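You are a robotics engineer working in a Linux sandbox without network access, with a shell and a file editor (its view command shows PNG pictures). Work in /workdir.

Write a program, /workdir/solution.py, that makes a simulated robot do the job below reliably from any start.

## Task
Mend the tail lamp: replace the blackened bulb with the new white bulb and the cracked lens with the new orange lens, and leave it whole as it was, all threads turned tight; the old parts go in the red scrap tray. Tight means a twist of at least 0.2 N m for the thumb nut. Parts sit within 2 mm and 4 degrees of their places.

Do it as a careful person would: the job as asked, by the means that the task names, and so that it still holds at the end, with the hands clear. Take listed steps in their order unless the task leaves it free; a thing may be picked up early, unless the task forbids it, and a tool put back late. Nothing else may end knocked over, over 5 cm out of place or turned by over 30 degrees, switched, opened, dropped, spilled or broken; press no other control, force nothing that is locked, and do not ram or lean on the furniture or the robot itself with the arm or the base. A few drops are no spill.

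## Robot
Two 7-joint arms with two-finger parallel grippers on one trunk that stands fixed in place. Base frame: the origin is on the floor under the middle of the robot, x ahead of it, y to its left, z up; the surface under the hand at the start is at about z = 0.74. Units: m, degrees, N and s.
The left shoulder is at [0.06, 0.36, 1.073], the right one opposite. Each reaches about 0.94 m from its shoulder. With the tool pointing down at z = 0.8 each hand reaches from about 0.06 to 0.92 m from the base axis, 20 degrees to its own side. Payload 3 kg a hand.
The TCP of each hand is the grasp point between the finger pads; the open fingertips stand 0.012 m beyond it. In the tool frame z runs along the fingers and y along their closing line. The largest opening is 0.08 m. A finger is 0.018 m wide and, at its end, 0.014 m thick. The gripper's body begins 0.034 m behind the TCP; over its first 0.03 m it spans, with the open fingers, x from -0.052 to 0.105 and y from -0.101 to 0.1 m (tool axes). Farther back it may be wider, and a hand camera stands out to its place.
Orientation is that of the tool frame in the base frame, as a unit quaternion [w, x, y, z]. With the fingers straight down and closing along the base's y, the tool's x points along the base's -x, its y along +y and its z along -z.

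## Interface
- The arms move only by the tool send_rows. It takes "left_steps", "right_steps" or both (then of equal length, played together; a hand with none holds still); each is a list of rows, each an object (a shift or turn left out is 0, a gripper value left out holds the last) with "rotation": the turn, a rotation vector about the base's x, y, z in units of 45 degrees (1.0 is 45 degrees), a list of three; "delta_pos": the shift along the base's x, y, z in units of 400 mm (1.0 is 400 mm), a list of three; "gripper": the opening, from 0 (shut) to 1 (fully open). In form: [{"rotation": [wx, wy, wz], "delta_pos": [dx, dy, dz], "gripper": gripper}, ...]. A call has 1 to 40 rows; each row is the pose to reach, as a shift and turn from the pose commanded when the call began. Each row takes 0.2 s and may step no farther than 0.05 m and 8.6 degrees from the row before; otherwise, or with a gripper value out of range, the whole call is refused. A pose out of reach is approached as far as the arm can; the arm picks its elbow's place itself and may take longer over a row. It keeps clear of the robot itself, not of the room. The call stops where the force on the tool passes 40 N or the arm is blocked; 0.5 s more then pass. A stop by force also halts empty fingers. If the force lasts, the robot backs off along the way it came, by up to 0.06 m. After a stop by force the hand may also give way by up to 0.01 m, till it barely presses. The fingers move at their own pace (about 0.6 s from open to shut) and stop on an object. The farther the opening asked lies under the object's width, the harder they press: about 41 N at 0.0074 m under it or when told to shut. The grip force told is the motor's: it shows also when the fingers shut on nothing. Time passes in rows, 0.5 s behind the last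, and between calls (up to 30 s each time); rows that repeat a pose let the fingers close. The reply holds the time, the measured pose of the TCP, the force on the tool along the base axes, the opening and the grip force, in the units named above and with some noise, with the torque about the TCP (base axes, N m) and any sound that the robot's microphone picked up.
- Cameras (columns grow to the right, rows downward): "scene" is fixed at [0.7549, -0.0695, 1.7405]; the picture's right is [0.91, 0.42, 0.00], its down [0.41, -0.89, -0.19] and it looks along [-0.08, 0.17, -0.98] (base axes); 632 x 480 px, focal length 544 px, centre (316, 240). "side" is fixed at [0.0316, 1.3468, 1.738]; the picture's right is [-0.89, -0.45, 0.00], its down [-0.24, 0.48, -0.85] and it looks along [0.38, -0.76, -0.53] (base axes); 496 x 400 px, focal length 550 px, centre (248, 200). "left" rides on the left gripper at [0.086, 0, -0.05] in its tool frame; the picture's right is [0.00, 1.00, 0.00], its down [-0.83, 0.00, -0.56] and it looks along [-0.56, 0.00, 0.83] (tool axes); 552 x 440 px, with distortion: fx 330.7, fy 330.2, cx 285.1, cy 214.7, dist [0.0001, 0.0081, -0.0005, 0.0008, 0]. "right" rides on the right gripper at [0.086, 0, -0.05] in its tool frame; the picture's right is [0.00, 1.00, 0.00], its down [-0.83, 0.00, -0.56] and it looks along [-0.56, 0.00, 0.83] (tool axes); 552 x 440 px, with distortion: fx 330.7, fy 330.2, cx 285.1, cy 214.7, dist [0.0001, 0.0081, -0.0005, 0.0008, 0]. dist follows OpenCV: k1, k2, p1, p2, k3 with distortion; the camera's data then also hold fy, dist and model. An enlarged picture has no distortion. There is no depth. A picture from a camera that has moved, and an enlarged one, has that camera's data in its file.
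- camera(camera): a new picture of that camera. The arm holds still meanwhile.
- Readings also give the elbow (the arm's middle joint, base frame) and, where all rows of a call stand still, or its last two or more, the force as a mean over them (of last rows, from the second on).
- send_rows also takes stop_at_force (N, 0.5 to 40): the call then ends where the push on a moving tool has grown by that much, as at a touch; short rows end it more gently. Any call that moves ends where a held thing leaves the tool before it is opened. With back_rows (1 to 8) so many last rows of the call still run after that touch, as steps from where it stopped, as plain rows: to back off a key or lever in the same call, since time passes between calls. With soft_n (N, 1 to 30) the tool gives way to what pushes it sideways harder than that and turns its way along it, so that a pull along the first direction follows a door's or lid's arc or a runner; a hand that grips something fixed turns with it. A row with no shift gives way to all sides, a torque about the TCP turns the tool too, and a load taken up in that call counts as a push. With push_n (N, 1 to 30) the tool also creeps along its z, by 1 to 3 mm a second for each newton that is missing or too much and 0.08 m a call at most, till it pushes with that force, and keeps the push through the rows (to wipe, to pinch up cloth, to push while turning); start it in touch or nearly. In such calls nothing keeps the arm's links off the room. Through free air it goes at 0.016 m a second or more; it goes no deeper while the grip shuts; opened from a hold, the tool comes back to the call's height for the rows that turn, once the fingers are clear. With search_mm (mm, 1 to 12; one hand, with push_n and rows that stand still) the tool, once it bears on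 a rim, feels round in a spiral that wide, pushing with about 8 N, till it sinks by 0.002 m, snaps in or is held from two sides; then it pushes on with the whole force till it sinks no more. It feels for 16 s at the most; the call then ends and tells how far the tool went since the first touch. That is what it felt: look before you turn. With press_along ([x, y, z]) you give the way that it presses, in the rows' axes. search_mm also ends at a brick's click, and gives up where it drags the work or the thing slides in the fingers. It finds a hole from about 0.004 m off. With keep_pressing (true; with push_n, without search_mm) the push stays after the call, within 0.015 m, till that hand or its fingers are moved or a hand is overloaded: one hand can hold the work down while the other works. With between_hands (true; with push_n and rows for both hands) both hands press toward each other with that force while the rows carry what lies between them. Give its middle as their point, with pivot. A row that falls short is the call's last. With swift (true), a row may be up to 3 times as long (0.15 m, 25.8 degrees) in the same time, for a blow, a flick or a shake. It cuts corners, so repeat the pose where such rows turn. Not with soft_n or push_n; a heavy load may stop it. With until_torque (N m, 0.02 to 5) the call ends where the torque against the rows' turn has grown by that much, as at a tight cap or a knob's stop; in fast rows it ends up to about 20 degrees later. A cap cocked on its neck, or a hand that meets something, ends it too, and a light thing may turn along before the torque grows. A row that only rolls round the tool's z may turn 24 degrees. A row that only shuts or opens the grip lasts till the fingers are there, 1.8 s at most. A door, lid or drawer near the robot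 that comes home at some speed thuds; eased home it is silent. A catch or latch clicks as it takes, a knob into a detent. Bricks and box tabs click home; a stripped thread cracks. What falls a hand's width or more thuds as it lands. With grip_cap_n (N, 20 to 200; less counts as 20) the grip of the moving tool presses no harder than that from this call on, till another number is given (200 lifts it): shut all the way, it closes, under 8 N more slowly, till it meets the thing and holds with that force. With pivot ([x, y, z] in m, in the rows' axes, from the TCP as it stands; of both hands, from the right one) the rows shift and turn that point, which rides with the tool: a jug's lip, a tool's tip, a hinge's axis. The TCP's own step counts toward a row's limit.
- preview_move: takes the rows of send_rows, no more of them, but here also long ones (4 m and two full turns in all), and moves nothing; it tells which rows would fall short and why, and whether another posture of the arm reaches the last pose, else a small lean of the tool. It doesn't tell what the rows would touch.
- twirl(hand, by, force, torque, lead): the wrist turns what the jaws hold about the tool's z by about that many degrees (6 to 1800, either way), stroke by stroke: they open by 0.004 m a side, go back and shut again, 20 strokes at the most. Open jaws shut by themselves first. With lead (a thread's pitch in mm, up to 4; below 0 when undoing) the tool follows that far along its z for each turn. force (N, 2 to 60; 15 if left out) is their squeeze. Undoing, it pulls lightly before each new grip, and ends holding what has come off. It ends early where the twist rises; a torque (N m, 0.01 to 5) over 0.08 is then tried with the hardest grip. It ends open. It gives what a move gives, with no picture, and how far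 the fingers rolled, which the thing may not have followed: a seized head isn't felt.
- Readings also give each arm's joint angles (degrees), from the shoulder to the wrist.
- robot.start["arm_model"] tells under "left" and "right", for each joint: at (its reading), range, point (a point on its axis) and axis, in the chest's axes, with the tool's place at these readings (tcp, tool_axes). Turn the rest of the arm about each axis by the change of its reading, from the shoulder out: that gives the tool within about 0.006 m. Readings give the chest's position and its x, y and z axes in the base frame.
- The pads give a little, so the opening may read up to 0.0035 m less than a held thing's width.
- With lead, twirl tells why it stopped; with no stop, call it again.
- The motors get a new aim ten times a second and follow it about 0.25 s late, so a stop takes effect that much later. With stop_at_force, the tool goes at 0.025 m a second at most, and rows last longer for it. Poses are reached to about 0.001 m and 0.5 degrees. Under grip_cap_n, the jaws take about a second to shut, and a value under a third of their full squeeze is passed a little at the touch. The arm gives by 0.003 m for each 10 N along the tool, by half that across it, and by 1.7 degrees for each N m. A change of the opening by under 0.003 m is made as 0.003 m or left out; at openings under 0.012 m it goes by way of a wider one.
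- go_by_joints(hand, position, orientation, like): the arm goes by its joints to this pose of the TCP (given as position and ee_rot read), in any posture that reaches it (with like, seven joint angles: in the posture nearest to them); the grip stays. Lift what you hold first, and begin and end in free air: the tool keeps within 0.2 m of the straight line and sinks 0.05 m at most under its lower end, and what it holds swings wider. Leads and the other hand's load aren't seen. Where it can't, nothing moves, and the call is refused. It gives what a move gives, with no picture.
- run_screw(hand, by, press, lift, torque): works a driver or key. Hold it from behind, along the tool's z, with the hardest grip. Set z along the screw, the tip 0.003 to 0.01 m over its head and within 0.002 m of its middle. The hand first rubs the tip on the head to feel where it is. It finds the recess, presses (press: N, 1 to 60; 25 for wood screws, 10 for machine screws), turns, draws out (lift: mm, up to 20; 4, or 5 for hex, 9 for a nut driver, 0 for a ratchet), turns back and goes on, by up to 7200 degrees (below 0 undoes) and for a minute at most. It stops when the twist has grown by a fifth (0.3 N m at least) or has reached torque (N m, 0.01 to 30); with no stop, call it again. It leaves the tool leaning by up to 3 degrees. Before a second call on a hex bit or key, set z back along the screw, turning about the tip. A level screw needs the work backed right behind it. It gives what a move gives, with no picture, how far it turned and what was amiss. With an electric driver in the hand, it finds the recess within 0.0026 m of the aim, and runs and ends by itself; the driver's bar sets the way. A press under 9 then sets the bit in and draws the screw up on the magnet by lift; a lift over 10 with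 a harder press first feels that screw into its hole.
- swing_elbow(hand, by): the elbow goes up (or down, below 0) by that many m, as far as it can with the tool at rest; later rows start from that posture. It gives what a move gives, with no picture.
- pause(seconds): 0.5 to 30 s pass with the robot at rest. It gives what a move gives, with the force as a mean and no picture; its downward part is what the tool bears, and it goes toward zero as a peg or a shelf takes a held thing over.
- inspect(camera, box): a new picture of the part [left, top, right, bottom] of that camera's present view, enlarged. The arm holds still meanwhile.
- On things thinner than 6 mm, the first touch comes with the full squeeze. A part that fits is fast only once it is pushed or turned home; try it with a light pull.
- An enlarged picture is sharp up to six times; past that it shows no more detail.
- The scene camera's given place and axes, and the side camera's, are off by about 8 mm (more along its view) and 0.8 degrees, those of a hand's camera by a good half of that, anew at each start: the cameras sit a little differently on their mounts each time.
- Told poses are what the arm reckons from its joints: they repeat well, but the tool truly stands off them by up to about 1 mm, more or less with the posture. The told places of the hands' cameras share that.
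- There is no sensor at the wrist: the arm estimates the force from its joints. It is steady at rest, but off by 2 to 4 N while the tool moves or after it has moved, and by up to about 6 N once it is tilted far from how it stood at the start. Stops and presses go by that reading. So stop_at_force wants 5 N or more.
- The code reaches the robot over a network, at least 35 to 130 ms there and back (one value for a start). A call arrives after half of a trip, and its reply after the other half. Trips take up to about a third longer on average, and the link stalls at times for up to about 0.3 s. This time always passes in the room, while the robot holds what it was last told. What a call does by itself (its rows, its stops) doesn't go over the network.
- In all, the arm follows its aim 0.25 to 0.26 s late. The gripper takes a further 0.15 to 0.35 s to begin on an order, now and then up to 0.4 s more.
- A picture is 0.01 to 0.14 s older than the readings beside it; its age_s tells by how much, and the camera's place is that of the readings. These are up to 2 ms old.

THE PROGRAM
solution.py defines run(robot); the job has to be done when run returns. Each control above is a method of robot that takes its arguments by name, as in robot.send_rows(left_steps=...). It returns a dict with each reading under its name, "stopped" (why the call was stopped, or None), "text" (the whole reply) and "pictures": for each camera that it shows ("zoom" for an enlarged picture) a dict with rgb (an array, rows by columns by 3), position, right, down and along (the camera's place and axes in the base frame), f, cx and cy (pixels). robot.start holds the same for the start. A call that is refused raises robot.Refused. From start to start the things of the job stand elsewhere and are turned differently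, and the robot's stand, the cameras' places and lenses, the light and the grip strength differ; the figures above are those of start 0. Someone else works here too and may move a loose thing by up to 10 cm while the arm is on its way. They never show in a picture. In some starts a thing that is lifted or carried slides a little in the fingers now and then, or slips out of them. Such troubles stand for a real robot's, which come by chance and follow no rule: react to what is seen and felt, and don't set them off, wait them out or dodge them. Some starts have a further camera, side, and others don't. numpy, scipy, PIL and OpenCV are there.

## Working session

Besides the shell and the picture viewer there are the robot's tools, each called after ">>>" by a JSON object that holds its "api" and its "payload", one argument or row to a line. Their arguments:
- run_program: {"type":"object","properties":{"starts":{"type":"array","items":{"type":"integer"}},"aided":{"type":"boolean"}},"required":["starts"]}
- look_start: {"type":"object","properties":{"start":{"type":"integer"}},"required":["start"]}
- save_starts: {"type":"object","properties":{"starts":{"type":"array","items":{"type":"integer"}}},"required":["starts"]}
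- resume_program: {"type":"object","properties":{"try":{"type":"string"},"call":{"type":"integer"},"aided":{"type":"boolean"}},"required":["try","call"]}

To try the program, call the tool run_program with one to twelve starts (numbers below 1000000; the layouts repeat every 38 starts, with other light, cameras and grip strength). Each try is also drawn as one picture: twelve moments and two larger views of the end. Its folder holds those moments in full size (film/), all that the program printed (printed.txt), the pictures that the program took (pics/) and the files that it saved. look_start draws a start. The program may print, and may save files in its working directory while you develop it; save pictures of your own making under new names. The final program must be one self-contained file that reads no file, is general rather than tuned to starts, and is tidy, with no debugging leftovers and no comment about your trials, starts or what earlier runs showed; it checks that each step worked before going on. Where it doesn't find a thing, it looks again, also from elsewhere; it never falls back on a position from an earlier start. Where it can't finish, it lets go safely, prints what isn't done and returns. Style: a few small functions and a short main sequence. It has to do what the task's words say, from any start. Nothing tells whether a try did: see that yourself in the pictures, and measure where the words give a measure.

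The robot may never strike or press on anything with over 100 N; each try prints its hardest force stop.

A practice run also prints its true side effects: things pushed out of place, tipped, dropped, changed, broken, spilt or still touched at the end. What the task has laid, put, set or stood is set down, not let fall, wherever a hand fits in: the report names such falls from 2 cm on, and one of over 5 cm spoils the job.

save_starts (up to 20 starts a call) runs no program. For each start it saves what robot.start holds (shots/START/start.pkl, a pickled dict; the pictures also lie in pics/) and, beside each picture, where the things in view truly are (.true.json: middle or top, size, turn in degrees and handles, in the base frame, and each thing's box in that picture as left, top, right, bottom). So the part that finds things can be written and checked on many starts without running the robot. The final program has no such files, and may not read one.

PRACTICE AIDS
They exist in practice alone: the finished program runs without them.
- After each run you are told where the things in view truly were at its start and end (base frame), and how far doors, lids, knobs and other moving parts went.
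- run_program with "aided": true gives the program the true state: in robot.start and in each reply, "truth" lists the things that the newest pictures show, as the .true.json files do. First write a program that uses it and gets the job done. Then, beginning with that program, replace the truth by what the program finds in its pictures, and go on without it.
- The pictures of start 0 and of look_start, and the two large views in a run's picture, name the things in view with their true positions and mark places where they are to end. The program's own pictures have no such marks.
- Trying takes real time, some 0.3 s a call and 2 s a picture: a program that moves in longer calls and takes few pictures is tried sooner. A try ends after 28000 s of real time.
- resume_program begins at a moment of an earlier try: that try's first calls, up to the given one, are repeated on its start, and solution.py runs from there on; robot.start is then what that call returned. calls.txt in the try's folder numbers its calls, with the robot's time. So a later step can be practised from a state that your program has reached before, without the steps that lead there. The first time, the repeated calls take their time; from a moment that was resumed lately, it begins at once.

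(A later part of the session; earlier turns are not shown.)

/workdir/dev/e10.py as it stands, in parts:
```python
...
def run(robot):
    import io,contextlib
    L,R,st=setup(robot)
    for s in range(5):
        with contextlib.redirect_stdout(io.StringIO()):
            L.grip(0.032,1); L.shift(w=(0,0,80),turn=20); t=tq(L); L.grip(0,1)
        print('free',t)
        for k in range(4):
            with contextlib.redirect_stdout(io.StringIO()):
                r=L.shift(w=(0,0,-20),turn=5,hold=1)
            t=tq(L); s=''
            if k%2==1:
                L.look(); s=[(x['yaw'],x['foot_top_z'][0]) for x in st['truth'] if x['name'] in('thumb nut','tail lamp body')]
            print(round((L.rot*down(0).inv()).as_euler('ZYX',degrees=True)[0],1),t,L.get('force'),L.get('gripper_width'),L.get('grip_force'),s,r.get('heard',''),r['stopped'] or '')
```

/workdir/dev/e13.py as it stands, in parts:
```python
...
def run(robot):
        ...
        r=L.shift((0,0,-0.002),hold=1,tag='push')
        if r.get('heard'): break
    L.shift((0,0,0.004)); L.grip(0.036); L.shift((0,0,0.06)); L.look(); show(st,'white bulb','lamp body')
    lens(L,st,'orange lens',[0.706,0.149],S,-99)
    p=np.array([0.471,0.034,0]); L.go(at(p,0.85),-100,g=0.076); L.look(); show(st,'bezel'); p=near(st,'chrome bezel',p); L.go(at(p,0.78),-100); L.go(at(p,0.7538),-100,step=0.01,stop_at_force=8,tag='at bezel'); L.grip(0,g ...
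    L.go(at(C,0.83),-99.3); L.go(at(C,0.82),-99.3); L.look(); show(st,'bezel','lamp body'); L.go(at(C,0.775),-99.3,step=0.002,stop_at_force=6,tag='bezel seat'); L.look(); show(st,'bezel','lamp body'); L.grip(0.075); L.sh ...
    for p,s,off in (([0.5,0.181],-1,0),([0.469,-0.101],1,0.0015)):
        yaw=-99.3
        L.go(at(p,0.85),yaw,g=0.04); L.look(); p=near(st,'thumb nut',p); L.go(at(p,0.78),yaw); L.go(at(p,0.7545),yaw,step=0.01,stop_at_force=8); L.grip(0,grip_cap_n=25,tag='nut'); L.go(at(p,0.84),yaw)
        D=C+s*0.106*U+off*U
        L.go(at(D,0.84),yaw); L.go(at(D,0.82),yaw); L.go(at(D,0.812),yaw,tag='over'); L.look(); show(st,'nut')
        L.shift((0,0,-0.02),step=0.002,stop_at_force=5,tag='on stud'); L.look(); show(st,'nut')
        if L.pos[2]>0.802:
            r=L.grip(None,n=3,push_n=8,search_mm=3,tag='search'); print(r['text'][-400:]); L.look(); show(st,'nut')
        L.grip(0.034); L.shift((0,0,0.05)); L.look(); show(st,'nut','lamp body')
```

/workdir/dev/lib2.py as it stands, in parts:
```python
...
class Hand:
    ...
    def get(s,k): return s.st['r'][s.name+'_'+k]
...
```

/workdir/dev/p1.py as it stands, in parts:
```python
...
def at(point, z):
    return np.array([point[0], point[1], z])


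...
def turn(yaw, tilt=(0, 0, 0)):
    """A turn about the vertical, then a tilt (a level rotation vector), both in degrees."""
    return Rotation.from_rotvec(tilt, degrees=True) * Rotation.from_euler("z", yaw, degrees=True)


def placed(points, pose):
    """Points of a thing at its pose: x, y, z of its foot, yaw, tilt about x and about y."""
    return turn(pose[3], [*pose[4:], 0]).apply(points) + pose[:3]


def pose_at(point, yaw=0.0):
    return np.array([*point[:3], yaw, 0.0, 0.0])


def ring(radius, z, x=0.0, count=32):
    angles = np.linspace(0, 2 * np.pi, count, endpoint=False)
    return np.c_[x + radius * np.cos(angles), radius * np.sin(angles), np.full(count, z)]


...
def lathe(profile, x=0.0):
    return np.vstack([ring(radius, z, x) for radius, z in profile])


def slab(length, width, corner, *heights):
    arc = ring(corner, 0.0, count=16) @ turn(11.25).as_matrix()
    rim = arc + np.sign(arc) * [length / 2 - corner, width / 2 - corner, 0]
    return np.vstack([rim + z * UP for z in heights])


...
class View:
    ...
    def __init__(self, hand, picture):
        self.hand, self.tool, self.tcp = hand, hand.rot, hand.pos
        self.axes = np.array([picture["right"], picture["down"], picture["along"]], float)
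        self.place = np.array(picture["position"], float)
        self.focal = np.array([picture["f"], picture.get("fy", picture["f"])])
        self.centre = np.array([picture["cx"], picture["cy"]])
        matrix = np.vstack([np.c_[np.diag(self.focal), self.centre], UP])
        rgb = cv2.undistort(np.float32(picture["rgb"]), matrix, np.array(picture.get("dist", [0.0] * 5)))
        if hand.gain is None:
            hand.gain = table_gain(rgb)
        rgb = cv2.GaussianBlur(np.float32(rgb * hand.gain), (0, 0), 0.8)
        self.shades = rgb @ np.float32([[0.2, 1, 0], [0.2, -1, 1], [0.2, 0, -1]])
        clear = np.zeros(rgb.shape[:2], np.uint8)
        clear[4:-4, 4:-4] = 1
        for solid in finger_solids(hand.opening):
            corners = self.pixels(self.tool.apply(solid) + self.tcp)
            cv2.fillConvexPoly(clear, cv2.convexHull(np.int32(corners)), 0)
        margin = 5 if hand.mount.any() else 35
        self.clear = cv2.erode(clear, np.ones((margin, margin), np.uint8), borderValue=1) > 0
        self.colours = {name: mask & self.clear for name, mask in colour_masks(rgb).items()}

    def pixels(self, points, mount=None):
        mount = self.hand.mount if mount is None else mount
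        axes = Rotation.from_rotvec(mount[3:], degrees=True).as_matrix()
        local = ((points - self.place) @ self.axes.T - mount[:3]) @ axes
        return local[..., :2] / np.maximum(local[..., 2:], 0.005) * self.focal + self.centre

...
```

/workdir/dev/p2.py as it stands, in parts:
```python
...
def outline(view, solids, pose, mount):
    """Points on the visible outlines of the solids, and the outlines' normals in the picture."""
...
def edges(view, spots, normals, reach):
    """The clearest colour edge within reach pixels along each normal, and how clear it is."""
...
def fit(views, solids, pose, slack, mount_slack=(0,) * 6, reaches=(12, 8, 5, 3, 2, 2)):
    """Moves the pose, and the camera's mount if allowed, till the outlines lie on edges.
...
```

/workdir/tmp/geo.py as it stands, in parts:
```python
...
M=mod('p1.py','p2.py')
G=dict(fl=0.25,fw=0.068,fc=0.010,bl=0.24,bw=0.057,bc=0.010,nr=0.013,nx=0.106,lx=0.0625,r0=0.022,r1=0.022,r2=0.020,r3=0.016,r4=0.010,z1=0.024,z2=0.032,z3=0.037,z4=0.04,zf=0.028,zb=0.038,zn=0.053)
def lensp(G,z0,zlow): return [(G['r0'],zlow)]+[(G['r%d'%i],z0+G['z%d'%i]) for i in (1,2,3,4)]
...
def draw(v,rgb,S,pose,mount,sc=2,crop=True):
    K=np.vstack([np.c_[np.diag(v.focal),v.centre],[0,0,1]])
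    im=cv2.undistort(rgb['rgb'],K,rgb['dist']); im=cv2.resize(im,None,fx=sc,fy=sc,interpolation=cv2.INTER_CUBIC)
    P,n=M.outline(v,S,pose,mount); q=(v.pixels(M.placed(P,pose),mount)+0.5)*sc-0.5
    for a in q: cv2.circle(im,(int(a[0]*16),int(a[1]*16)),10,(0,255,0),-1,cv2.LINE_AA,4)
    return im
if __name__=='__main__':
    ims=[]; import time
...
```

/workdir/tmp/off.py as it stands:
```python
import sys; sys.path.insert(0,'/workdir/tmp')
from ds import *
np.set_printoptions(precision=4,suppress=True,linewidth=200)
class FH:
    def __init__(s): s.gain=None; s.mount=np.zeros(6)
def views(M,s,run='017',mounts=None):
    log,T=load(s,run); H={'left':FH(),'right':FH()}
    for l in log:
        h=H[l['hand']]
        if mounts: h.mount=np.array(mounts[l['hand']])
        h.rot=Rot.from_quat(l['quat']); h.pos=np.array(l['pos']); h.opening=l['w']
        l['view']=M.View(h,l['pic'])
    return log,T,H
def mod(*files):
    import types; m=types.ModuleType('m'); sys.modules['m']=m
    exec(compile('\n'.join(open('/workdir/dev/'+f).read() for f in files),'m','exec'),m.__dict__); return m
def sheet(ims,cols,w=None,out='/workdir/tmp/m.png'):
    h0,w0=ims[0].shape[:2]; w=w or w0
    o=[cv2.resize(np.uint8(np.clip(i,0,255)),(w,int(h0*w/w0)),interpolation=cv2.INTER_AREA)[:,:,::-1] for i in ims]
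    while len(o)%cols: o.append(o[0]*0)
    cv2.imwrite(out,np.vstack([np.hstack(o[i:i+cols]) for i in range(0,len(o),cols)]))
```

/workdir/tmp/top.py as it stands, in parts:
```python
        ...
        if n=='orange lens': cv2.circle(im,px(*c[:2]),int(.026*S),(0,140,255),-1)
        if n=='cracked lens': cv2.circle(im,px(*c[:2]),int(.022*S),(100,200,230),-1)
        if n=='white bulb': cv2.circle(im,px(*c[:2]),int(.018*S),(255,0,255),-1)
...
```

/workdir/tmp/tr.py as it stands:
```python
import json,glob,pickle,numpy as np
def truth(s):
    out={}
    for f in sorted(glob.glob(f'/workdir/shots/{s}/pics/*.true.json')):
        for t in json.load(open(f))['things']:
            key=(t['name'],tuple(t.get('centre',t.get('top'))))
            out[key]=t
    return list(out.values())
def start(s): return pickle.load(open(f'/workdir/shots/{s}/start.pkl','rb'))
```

View /workdir/tmp/m.png

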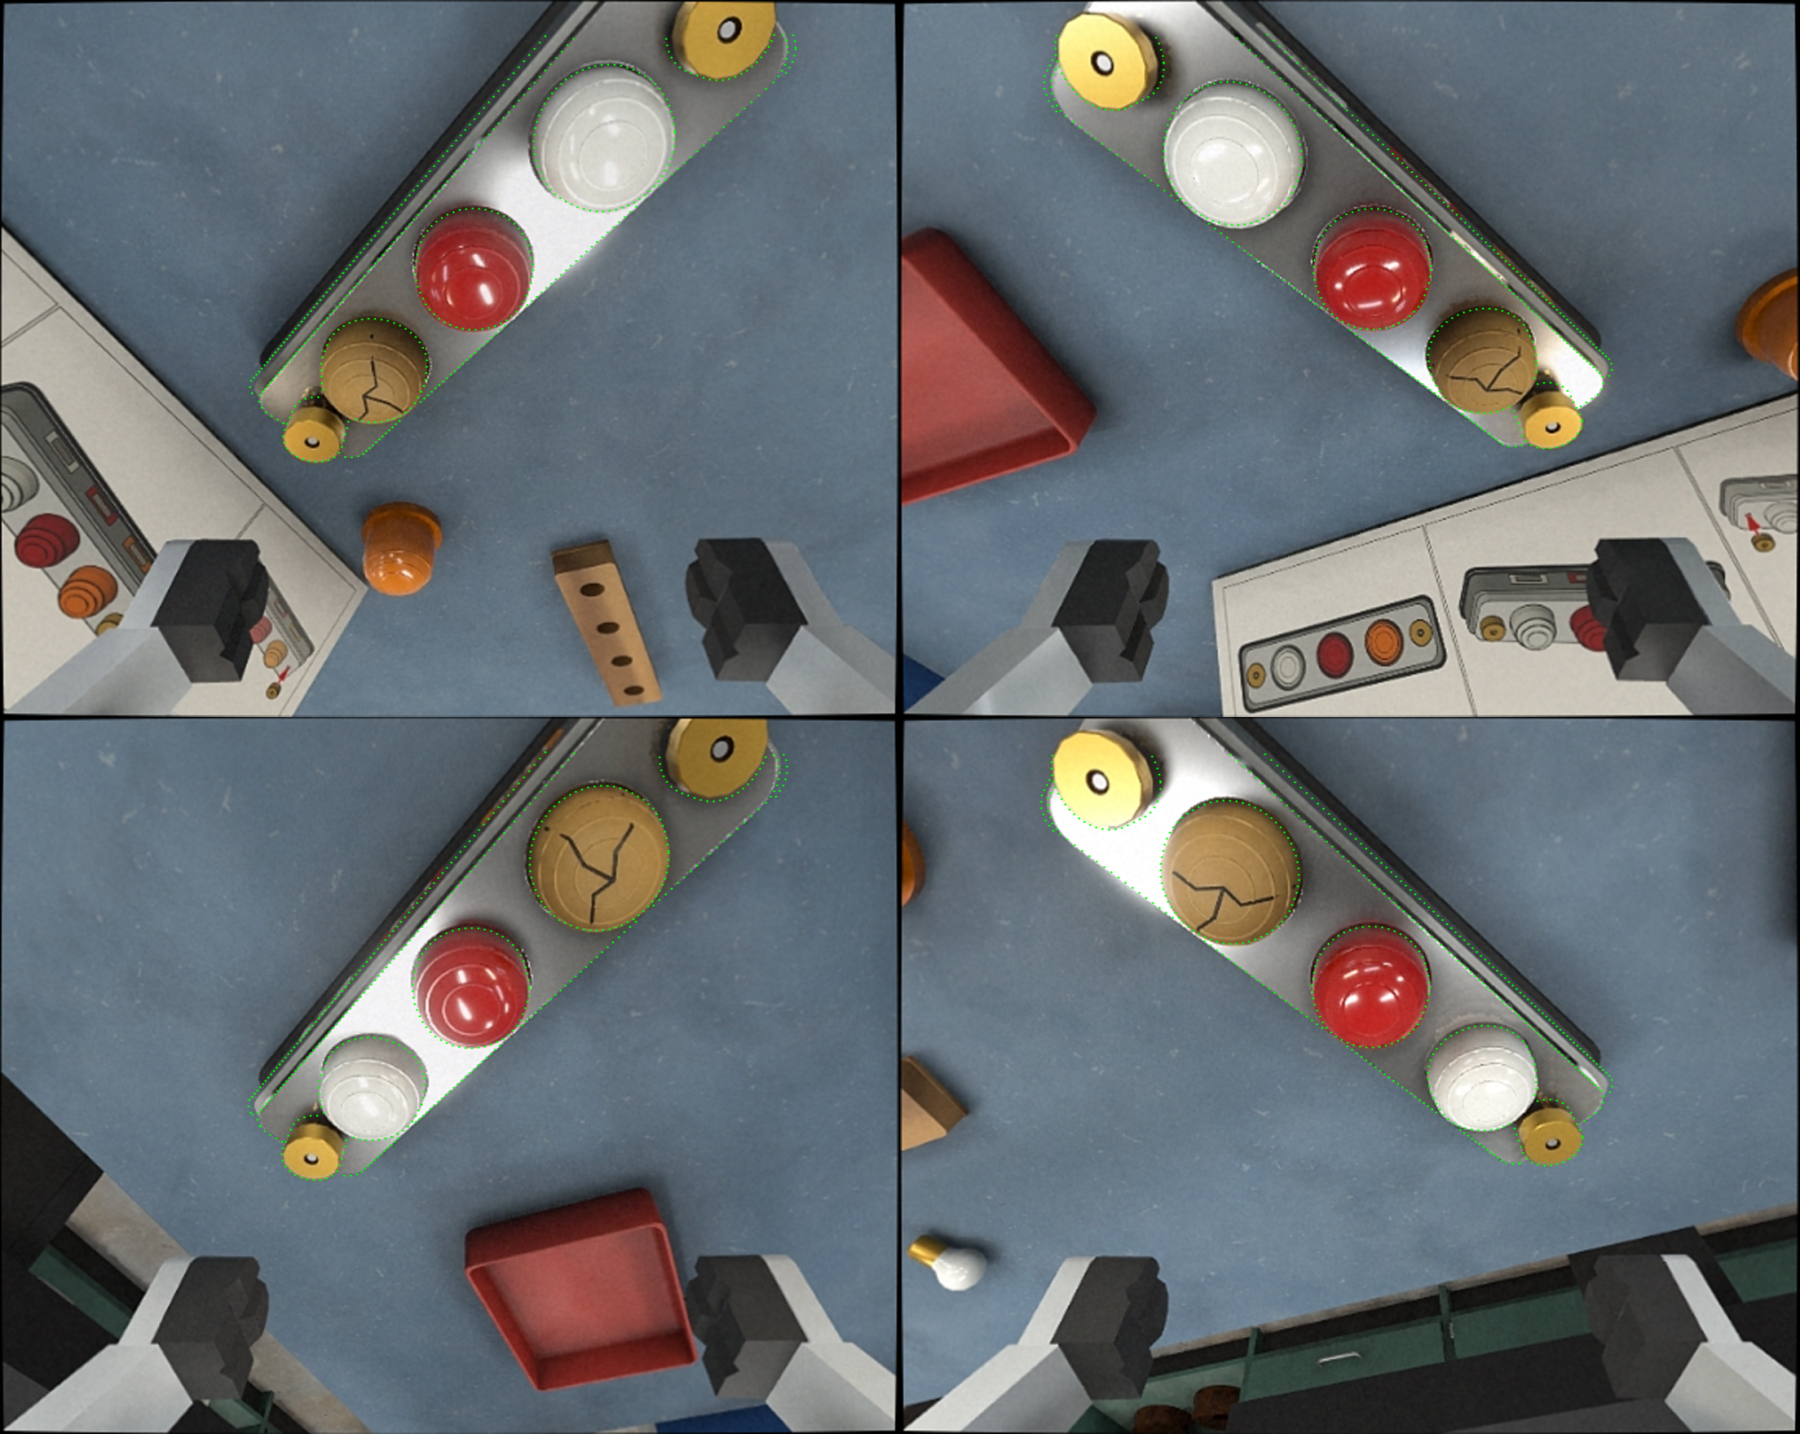

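```bash
cd /workdir; python3 - <<'E'
import sys; sys.path.insert(0,'tmp')
from tr import *
import cv2
a=[];b=[];sz={}
for s in range(38):
    T=truth(s); n=[t['centre'] for t in T if t['name']=='thumb nut']
    if len(n)==2: a.append(np.linalg.norm(np.subtract(*n))/2)
    c=[t['centre'] for t in T if t['name'] in('cracked lens','white lens')]
    if len(c)==2: b.append(np.linalg.norm(np.subtract(*c))/2)
    for t in T:
        if 'centre' in t: sz.setdefault(t['name'],set()).add((tuple(t['size']),tuple(t.get('foot_top_z',()))))
print(np.mean(a),np.std(a),np.mean(b),np.std(b))
for k,v in sz.items(): print(k,list(v)[:3])
def crop(f,box,w=450):
    im=cv2.imread(f)[box[1]:box[3],box[0]:box[2]]; return cv2.resize(im,(w,w),interpolation=cv2.INTER_CUBIC)
d='runs/016_start35/pics/'
ims=[crop(d+'475_left.png',(200,240,380,420)),crop(d+'477_left.png',(200,240,380,420)),crop(d+'442_left.png',(170,200,410,440)),crop(d+'498_left.png',(170,130,410,370)),
crop('runs/014_start35/pics/347_left.png',(420,190,540,310)),crop(d+'447_left.png',(0,70,200,270)),crop('runs/014_start35/pics/337_right.png',(170,170,410,410)),crop(d+'432_left.png',(190,30,390,230))]
cv2.imwrite('tmp/m.png',np.vstack([np.hstack(ims[:4]),np.hstack(ims[4:])]))
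E
```

```text
0.10604030314756627 0.00021497356907976788 0.061996058533460394 0.0002334861654061331
tail lamp body [((0.256, 0.072, 0.052), (0.74, 0.792))]
orange lens [((0.052, 0.052, 0.04), (0.74, 0.78))]
red lens [((0.052, 0.052, 0.04), (0.762, 0.802))]
white lens [((0.052, 0.052, 0.04), (0.762, 0.802))]
chrome bezel [((0.24, 0.057, 0.01), (0.768, 0.778))]
white bulb [((0.026, 0.026, 0.044), (0.732, 0.77))]
thumb nut [((0.026, 0.026, 0.015), (0.778, 0.793))]
cracked lens [((0.052, 0.052, 0.04), (0.762, 0.802))]
red scrap tray [((0.16, 0.12, 0.03), (0.74, 0.77))]
drilled block [((0.2, 0.04, 0.018), (0.74, 0.758))]
tail lamp leaflet [((0.42, 0.193, 0.265), (0.74, 1.005))]
```

View /workdir/tmp/m.png

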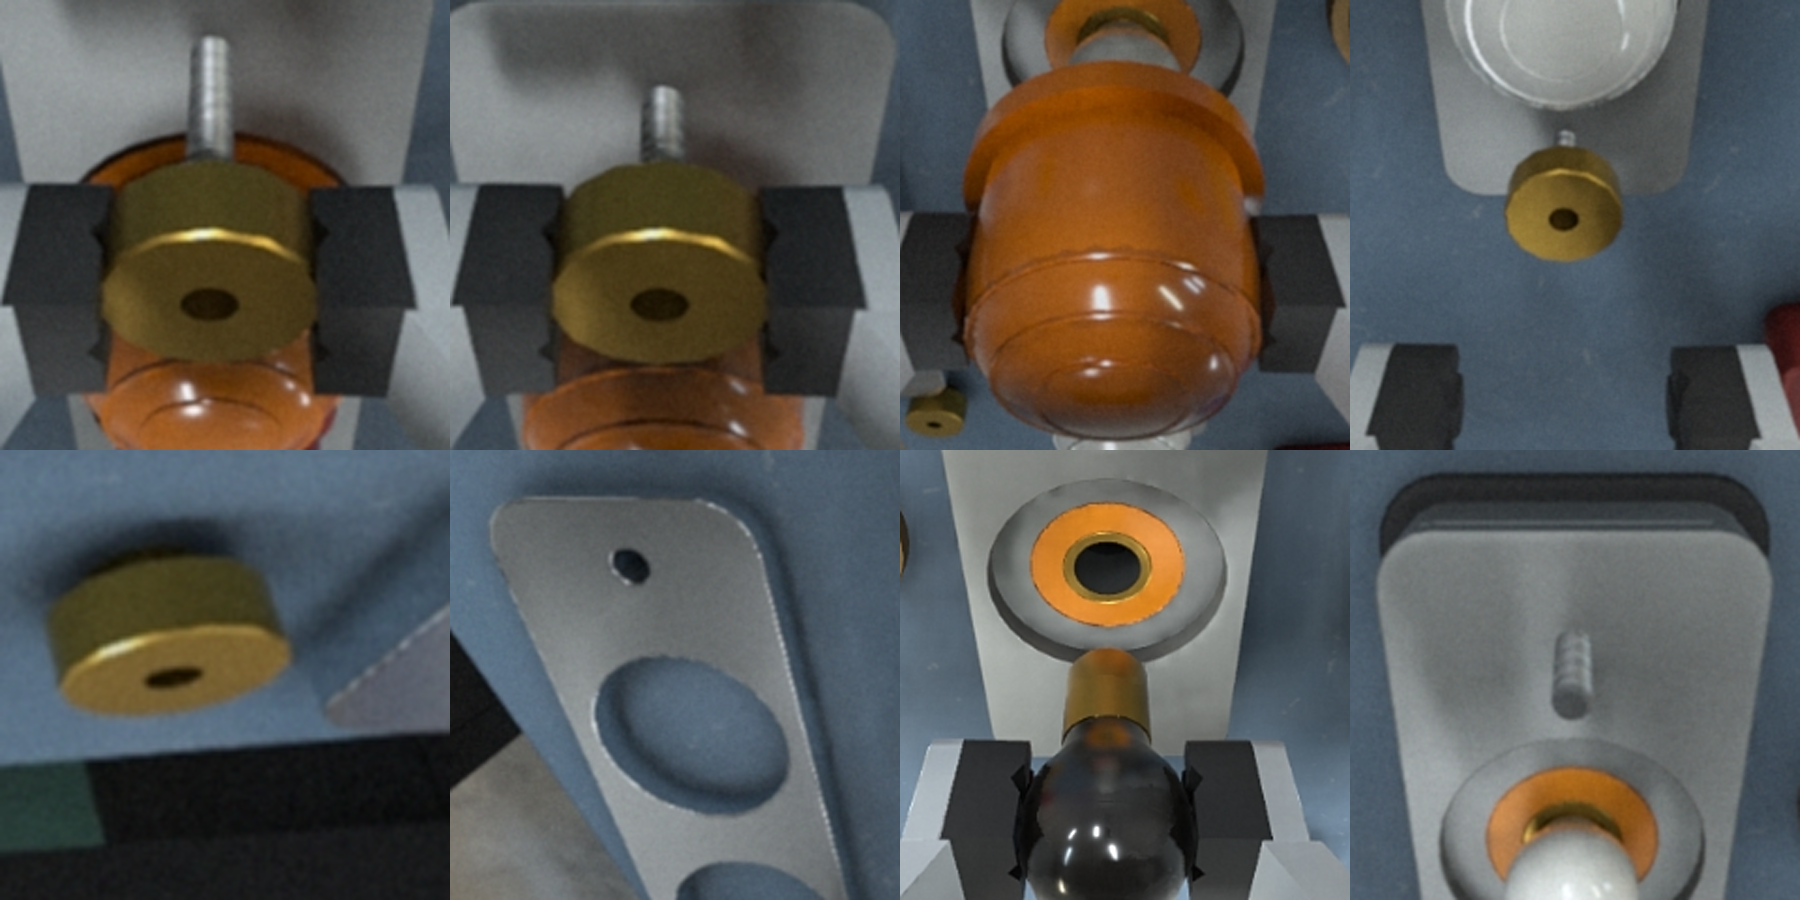

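```bash
cd /workdir; python3 - <<'E'
s=open('dev/p1.py').read()
s=s.replace('''        rgb = cv2.undistort(np.float32(picture["rgb"]), matrix, np.array(picture.get("dist", [0.0] * 5)))
''','''        maps = cv2.initUndistortRectifyMap(matrix, np.array(picture.get("dist", [0.0] * 5)), None, matrix,
                                           picture["rgb"].shape[1::-1], cv2.CV_32FC1)
        rgb = cv2.remap(np.float32(picture["rgb"]), *maps, cv2.INTER_LINEAR, borderMode=cv2.BORDER_REPLICATE)
''')
s=s.replace('''        clear = np.zeros(rgb.shape[:2], np.uint8)
        clear[4:-4, 4:-4] = 1
''','''        clear = np.ones(rgb.shape[:2], np.uint8)
''')
s=s.replace('''        self.clear = cv2.erode(clear, np.ones((margin, margin), np.uint8), borderValue=1) > 0
''','''        self.clear = np.pad(cv2.erode(clear, np.ones((margin, margin), np.uint8))[4:-4, 4:-4], 4) > 0
''')
s=s.replace('''    arc = ring(corner, 0.0, count=16) @ turn(11.25).as_matrix()
    rim = arc + np.sign(arc) * [length / 2 - corner, width / 2 - corner, 0]
''','''    arc = ring(corner, 0.0, count=24)[:7] + [length / 2 - corner, width / 2 - corner, 0]
    rim = np.vstack([arc * [x, y, 1] for x in (1, -1) for y in (1, -1)])
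''')
open('dev/p1.py','w').write(s)
E
cat > tmp/ba.py <<'E'
from geo import *
import scipy.sparse as sp
G.update(lx=0.062,nb=0.043,fl=0.246,fw=0.066,bc=0.012,fc=0.012,nr=0.0128)
def solids(G):
    return [(M.slab(G['fl'],G['fw'],G['fc'],G['zf']),0),(M.slab(G['bl'],G['bw'],G['bc'],G['zb']),1)]+[(M.lathe(lensp(G,0.022,G['zb']),k*G['lx']),2) for k in (-1,0,1)]+[(M.lathe([(G['nr'],G['nb']),(G['nr'],G['zn'])],k*G['nx']),2) for k in (-1,1)]
def sdist(hull,q):
    sides=np.roll(hull,-1,0)-hull; L=np.linalg.norm(sides,axis=1,keepdims=True); ok=L[:,0]>1e-3
    o=(sides[:,::-1]*[1,-1]/(L+1e-9))[ok]; return (q@o.T-(hull[ok]*o).sum(1)).max(1)
def hull(v,P,pose,m):
    px=v.pixels(M.placed(P,pose),m); return px[cv2.convexHull(np.float32(px),returnPoints=False)[:,0]]
def assoc(v,S,pose,m,reach=3):
    P,n=M.outline(v,S,pose,m); sp_=v.pixels(M.placed(P,pose),m); q,c=M.edges(v,sp_,n,reach)
    d=np.array([abs(sdist(hull(v,s[0],pose,m),sp_)) for s in S]); k=d.argmin(0)
    return [(q[k==i],c[k==i]) for i in range(len(S))]
def resid(v,S,A,pose,m): return np.concatenate([sdist(hull(v,s[0],pose,m),a[0]) for s,a in zip(S,A)])
def ba(sets,G,solids,free,slack,its=8,prior=0.001):
    G0=dict(G)
    for it in range(its):
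        Hs=np.eye(len(free))*(1e-4/prior)**2*1.0; gs=np.array([(G[k]-G0[k])/1e-4 for k in free])*(1e-4/prior)**2; back=[]; allr=[]
        S=solids(G); Sg=[solids({**G,k:G[k]+1e-4}) for k in free]
        for e in sets:
            V,st=e['V'],e['st']; sl=np.array(e.get('slack',slack)); B=np.diag(sl)[sl>0]
            A=[assoc(v,S,st[:6],st[6:]) for v in V]
            f=lambda S,st: np.concatenate([resid(v,S,a,st[:6],st[6:]) for v,a in zip(V,A)])
            r=f(S,st); w=np.concatenate([x[1] for a in A for x in a])/(1+(r/0.8)**2)*0.2
            Jl=np.array([f(S,st+0.01*b)-r for b in B]).T/0.01; Jg=np.array([f(s,st)-r for s in Sg]).T
            U=np.linalg.inv(Jl.T*w@Jl+np.eye(len(B))*0.3); W=Jg.T*w@Jl; gl=Jl.T*w@r
            Hs+=Jg.T*w@Jg-W@U@W.T; gs+=Jg.T*w@r-W@U@gl; back.append((e,U,W,gl,B)); allr.append(r)
        d=-np.linalg.solve(Hs,gs)
        for k,x in zip(free,d): G[k]+=x*1e-4
        for e,U,W,gl,B in back: e['st']=e['st']-U@(gl+W.T@d)@B
        r=np.concatenate(allr); print(it,round(np.median(abs(r)),3),round(np.mean(abs(r)<1),3),{k:round(G[k]*1000,2) for k in free} if it in(its//2,its-1) else '')
if __name__=='__main__':
    sets=[]
    for s in STARTS:
        log,T,H=views(M,s); t=T['tail lamp body']
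        for h in ('left','right'):
            ls=[l for l in log if l['tag']=='calib' and l['hand']==h]; V=[l['view'] for l in ls]
            pose=M.pose_at(M.at(t['centre'],0.74),t['yaw'])
            p,m,q=M.fit(V,solids(G)[2:],pose,[.005,.005,0,3,0,0],[.004]*3+[.5]*3,reaches=(20,16,12,8,5,3)); H[h].mount=m
            p,m,q=M.fit(V,solids(G),p,[.005,.005,0,3,0,0],[.004]*3+[.5]*3,reaches=(4,3,2,2))
            sets.append(dict(V=V,ls=ls,st=np.r_[p,m],s=s,h=h,pose=pose))
    ba(sets,G,solids,'fl fw fc bl bw bc nr nb zn zb r0 r1 r2 r3 r4 z4'.split(),[.005,.005,0,3,.2,.2]+[.004]*3+[.5]*3,its=10)
    for e in sets: print(e['s'],e['h'],((e['st'][:2]-e['pose'][:2])*1000).round(1),(e['st'][3:6]-e['pose'][3:]).round(2),(e['st'][6:9]*1000).round(1),e['st'][9:].round(2))
    e=sets[8]; sheet([draw(l['view'],l['pic'],solids(G),e['st'][:6],e['st'][6:])[:640] for l in e['ls']],2,900)
E
cd tmp; time python3 ba.py
```

```text
Traceback (most recent call last):
  File "/workdir/tmp/ba.py", line 43, in <module>
    ba(sets,G,solids,'fl fw fc bl bw bc nr nb zn zb r0 r1 r2 r3 r4 z4'.split(),[.005,.005,0,3,.2,.2]+[.004]*3+[.5]*3,its=10)
    ~~^^^^^^^^^^^^^^^^^^^^^^^^^^^^^^^^^^^^^^^^^^^^^^^^^^^^^^^^^^^^^^^^^^^^^^^^^^^^^^^^^^^^^^^^^^^^^^^^^^^^^^^^^^^^^^^^^^^^^^
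  File "/workdir/tmp/ba.py", line 23, in ba
    A=[assoc(v,S,st[:6],st[6:]) for v in V]
       ~~~~~^^^^^^^^^^^^^^^^^^^
  File "/workdir/tmp/ba.py", line 12, in assoc
    P,n=M.outline(v,S,pose,m); sp_=v.pixels(M.placed(P,pose),m); q,c=M.edges(v,sp_,n,reach)
                                                                     ~~~~~~~^^^^^^^^^^^^^^^
  File "m", line 215, in edges
cv2.error: OpenCV(4.12.0) /io/opencv/modules/imgproc/src/imgwarp.cpp:1703: error: (-215:Assertion failed) !_map1.empty() in function 'remap'


real	0m7.326s
user	0m7.049s
sys	0m0.774s
```

```bash
cd /workdir/tmp; python3 - <<'E'
s=open('ba.py').read()
s=s.replace("            sets.append(","            ls=[l for l in ls if len(M.outline(l['view'],solids(G),p,m)[0])>30]; V=[l['view'] for l in ls]\n            if len(V)==4: sets.append(")
open('ba.py','w').write(s)
E
time python3 ba.py
```

```text
0 0.72 0.618 
1 0.402 0.786 
2 0.354 0.806 
3 0.344 0.818 
4 0.337 0.833 
5 0.326 0.847 {'fl': np.float64(247.85), 'fw': np.float64(63.94), 'fc': np.float64(10.27), 'bl': np.float64(240.04), 'bw': np.float64(57.16), 'bc': np.float64(12.04), 'nr': np.float64(12.33), 'nb': np.float64(43.53), 'zn': np.float64(53.66), 'zb': np.float64(38.3), 'r0': np.float64(22.86), 'r1': np.float64(21.92), 'r2': np.float64(20.59), 'r3': np.float64(16.97), 'r4': np.float64(10.0), 'z4': np.float64(40.0)}
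6 0.316 0.857 
7 0.306 0.863 
8 0.301 0.868 
9 0.298 0.87 {'fl': np.float64(247.83), 'fw': np.float64(63.89), 'fc': np.float64(10.28), 'bl': np.float64(239.93), 'bw': np.float64(57.14), 'bc': np.float64(12.09), 'nr': np.float64(12.32), 'nb': np.float64(43.51), 'zn': np.float64(53.65), 'zb': np.float64(38.39), 'r0': np.float64(23.09), 'r1': np.float64(21.86), 'r2': np.float64(20.59), 'r3': np.float64(16.96), 'r4': np.float64(10.0), 'z4': np.float64(40.0)}
2 left [-0.4  0.3] [ 0.15  0.02 -0.08] [ 5.9  2.1 -3.5] [-0.25 -0.16 -0.03]
2 right [-0.6 -0.1] [0.79 0.08 0.04] [-1.5 -2.7  3.9] [ 0.71  0.41 -0.44]
3 left [-1.2  0.4] [2.27 0.06 0.07] [-5.4 -1.  -1.9] [ 0.43  1.2  -1.8 ]
3 right [-0.5 -0.1] [ 1.8  -0.1  -0.04] [-3.9  3.4  5.8] [-0.13  1.11 -1.95]
8 left [ 1.3 -0.7] [-1.02  0.12 -0.19] [-3.   1.8 -1.7] [ 0.02 -0.2   0.36]
8 right [1.2 0.4] [-0.25 -0.11 -0.09] [ 5.8 -1.2 -0. ] [ 0.26 -0.06  0.51]
13 left [ 0.7 -0.1] [ 0.96  0.15 -0.22] [-3.6 -4.7 -4.8] [ 0.07  0.08 -0.44]
13 right [0.7 1.1] [ 0.25 -0.06  0.  ] [ 2.  -0.4  1.6] [ 0.18  0.21 -0.65]
15 left [ 0.7 -0.6] [ 3.12 -0.07  0.23] [-3.1 -1.8  2.7] [ 0.55  1.02 -2.38]
15 right [-2.1  1.5] [ 2.07 -0.15  0.08] [1.3 1.1 0.8] [-0.36  0.7  -1.34]
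17 left [-0.6 -0.7] [ 0.56 -0.1  -0.1 ] [-3.4 -0.1 -7.4] [-0.27  0.21 -0.23]
17 right [ 0.4 -0.2] [ 0.27  0.01 -0.16] [-1.5 -2.2  2.4] [-0.3   0.17 -0.37]
18 left [-0.3 -0.7] [ 1.55  0.01 -0.12] [-2.4 -1.1  3.9] [-0.16  0.72 -1.69]
18 right [ 2.6 -2.9] [-1.91 -0.13 -0.01] [ 5.3 -0.9  2.1] [-0.06 -0.94  1.11]
20 left [0.8 0.6] [ 0.46 -0.03 -0.  ] [-0.6  1.3 -8. ] [-0.01  0.27 -0.48]
20 right [-2.   1.8] [2.02 0.1  0.04] [-3.9 -0.8 -2.8] [-0.36  1.4  -2.34]
23 left [-0.5 -0.9] [ 0.14  0.07 -0.24] [-0.  -2.9  3.1] [-0.32 -0.09 -0.41]
27 left [-0.  -0.5] [ 1.33 -0.05 -0.17] [-7.4  9.4  6.2] [ 0.36  0.38 -0.47]
27 right [0.2 1.7] [ 1.8  -0.14 -0.47] [-5.5 -2.3 -2.8] [-0.12  0.76 -0.78]
31 left [1.4 0.1] [-0.27 -0.05 -0.34] [ 2.8  3.5 -5.7] [ 0.24  0.12 -0.24]
31 right [0.5 0.2] [-0.49  0.11 -0.07] [ 0.5 -1.7  3.1] [ 0.18 -0.18  0.5 ]
36 left [-0.6 -0.1] [ 1.67 -0.17 -0.05] [-3.  -2.3  5.8] [ 0.18  0.93 -1.25]
36 right [-2.5  0.2] [ 1.97 -0.01 -0.35] [-2.3 -0.8 -4.3] [-0.15  1.36 -1.96]
real	0m21.507s
user	0m21.428s
sys	0m0.591s
```

```bash
cd /workdir; python3 - <<'E'
import cv2,numpy as np
def crop(f,box,w=600):
    im=cv2.imread(f)[box[1]:box[3],box[0]:box[2]]; return cv2.resize(im,(w,int(w*im.shape[0]/im.shape[1])),interpolation=cv2.INTER_CUBIC)
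import glob
f=sorted(glob.glob('runs/015_start35/pics/*side.png'))+glob.glob('runs/016_start35/pics/*side.png')
ims=[crop(x,(0,0,496,400)) for x in f[-3:]]
g=[crop(f'shots/{s}/pics/'+[x.split('/')[-1] for x in glob.glob(f'shots/{s}/pics/*side.png')][0],(0,0,496,400)) for s in (0,3,18) if glob.glob(f'shots/{s}/pics/*side.png')]
while len(g)<3: g.append(g[0]*0)
cv2.imwrite('tmp/m.png',np.vstack([np.hstack(ims),np.hstack(g)]))
E
```

```text
(no output)
```

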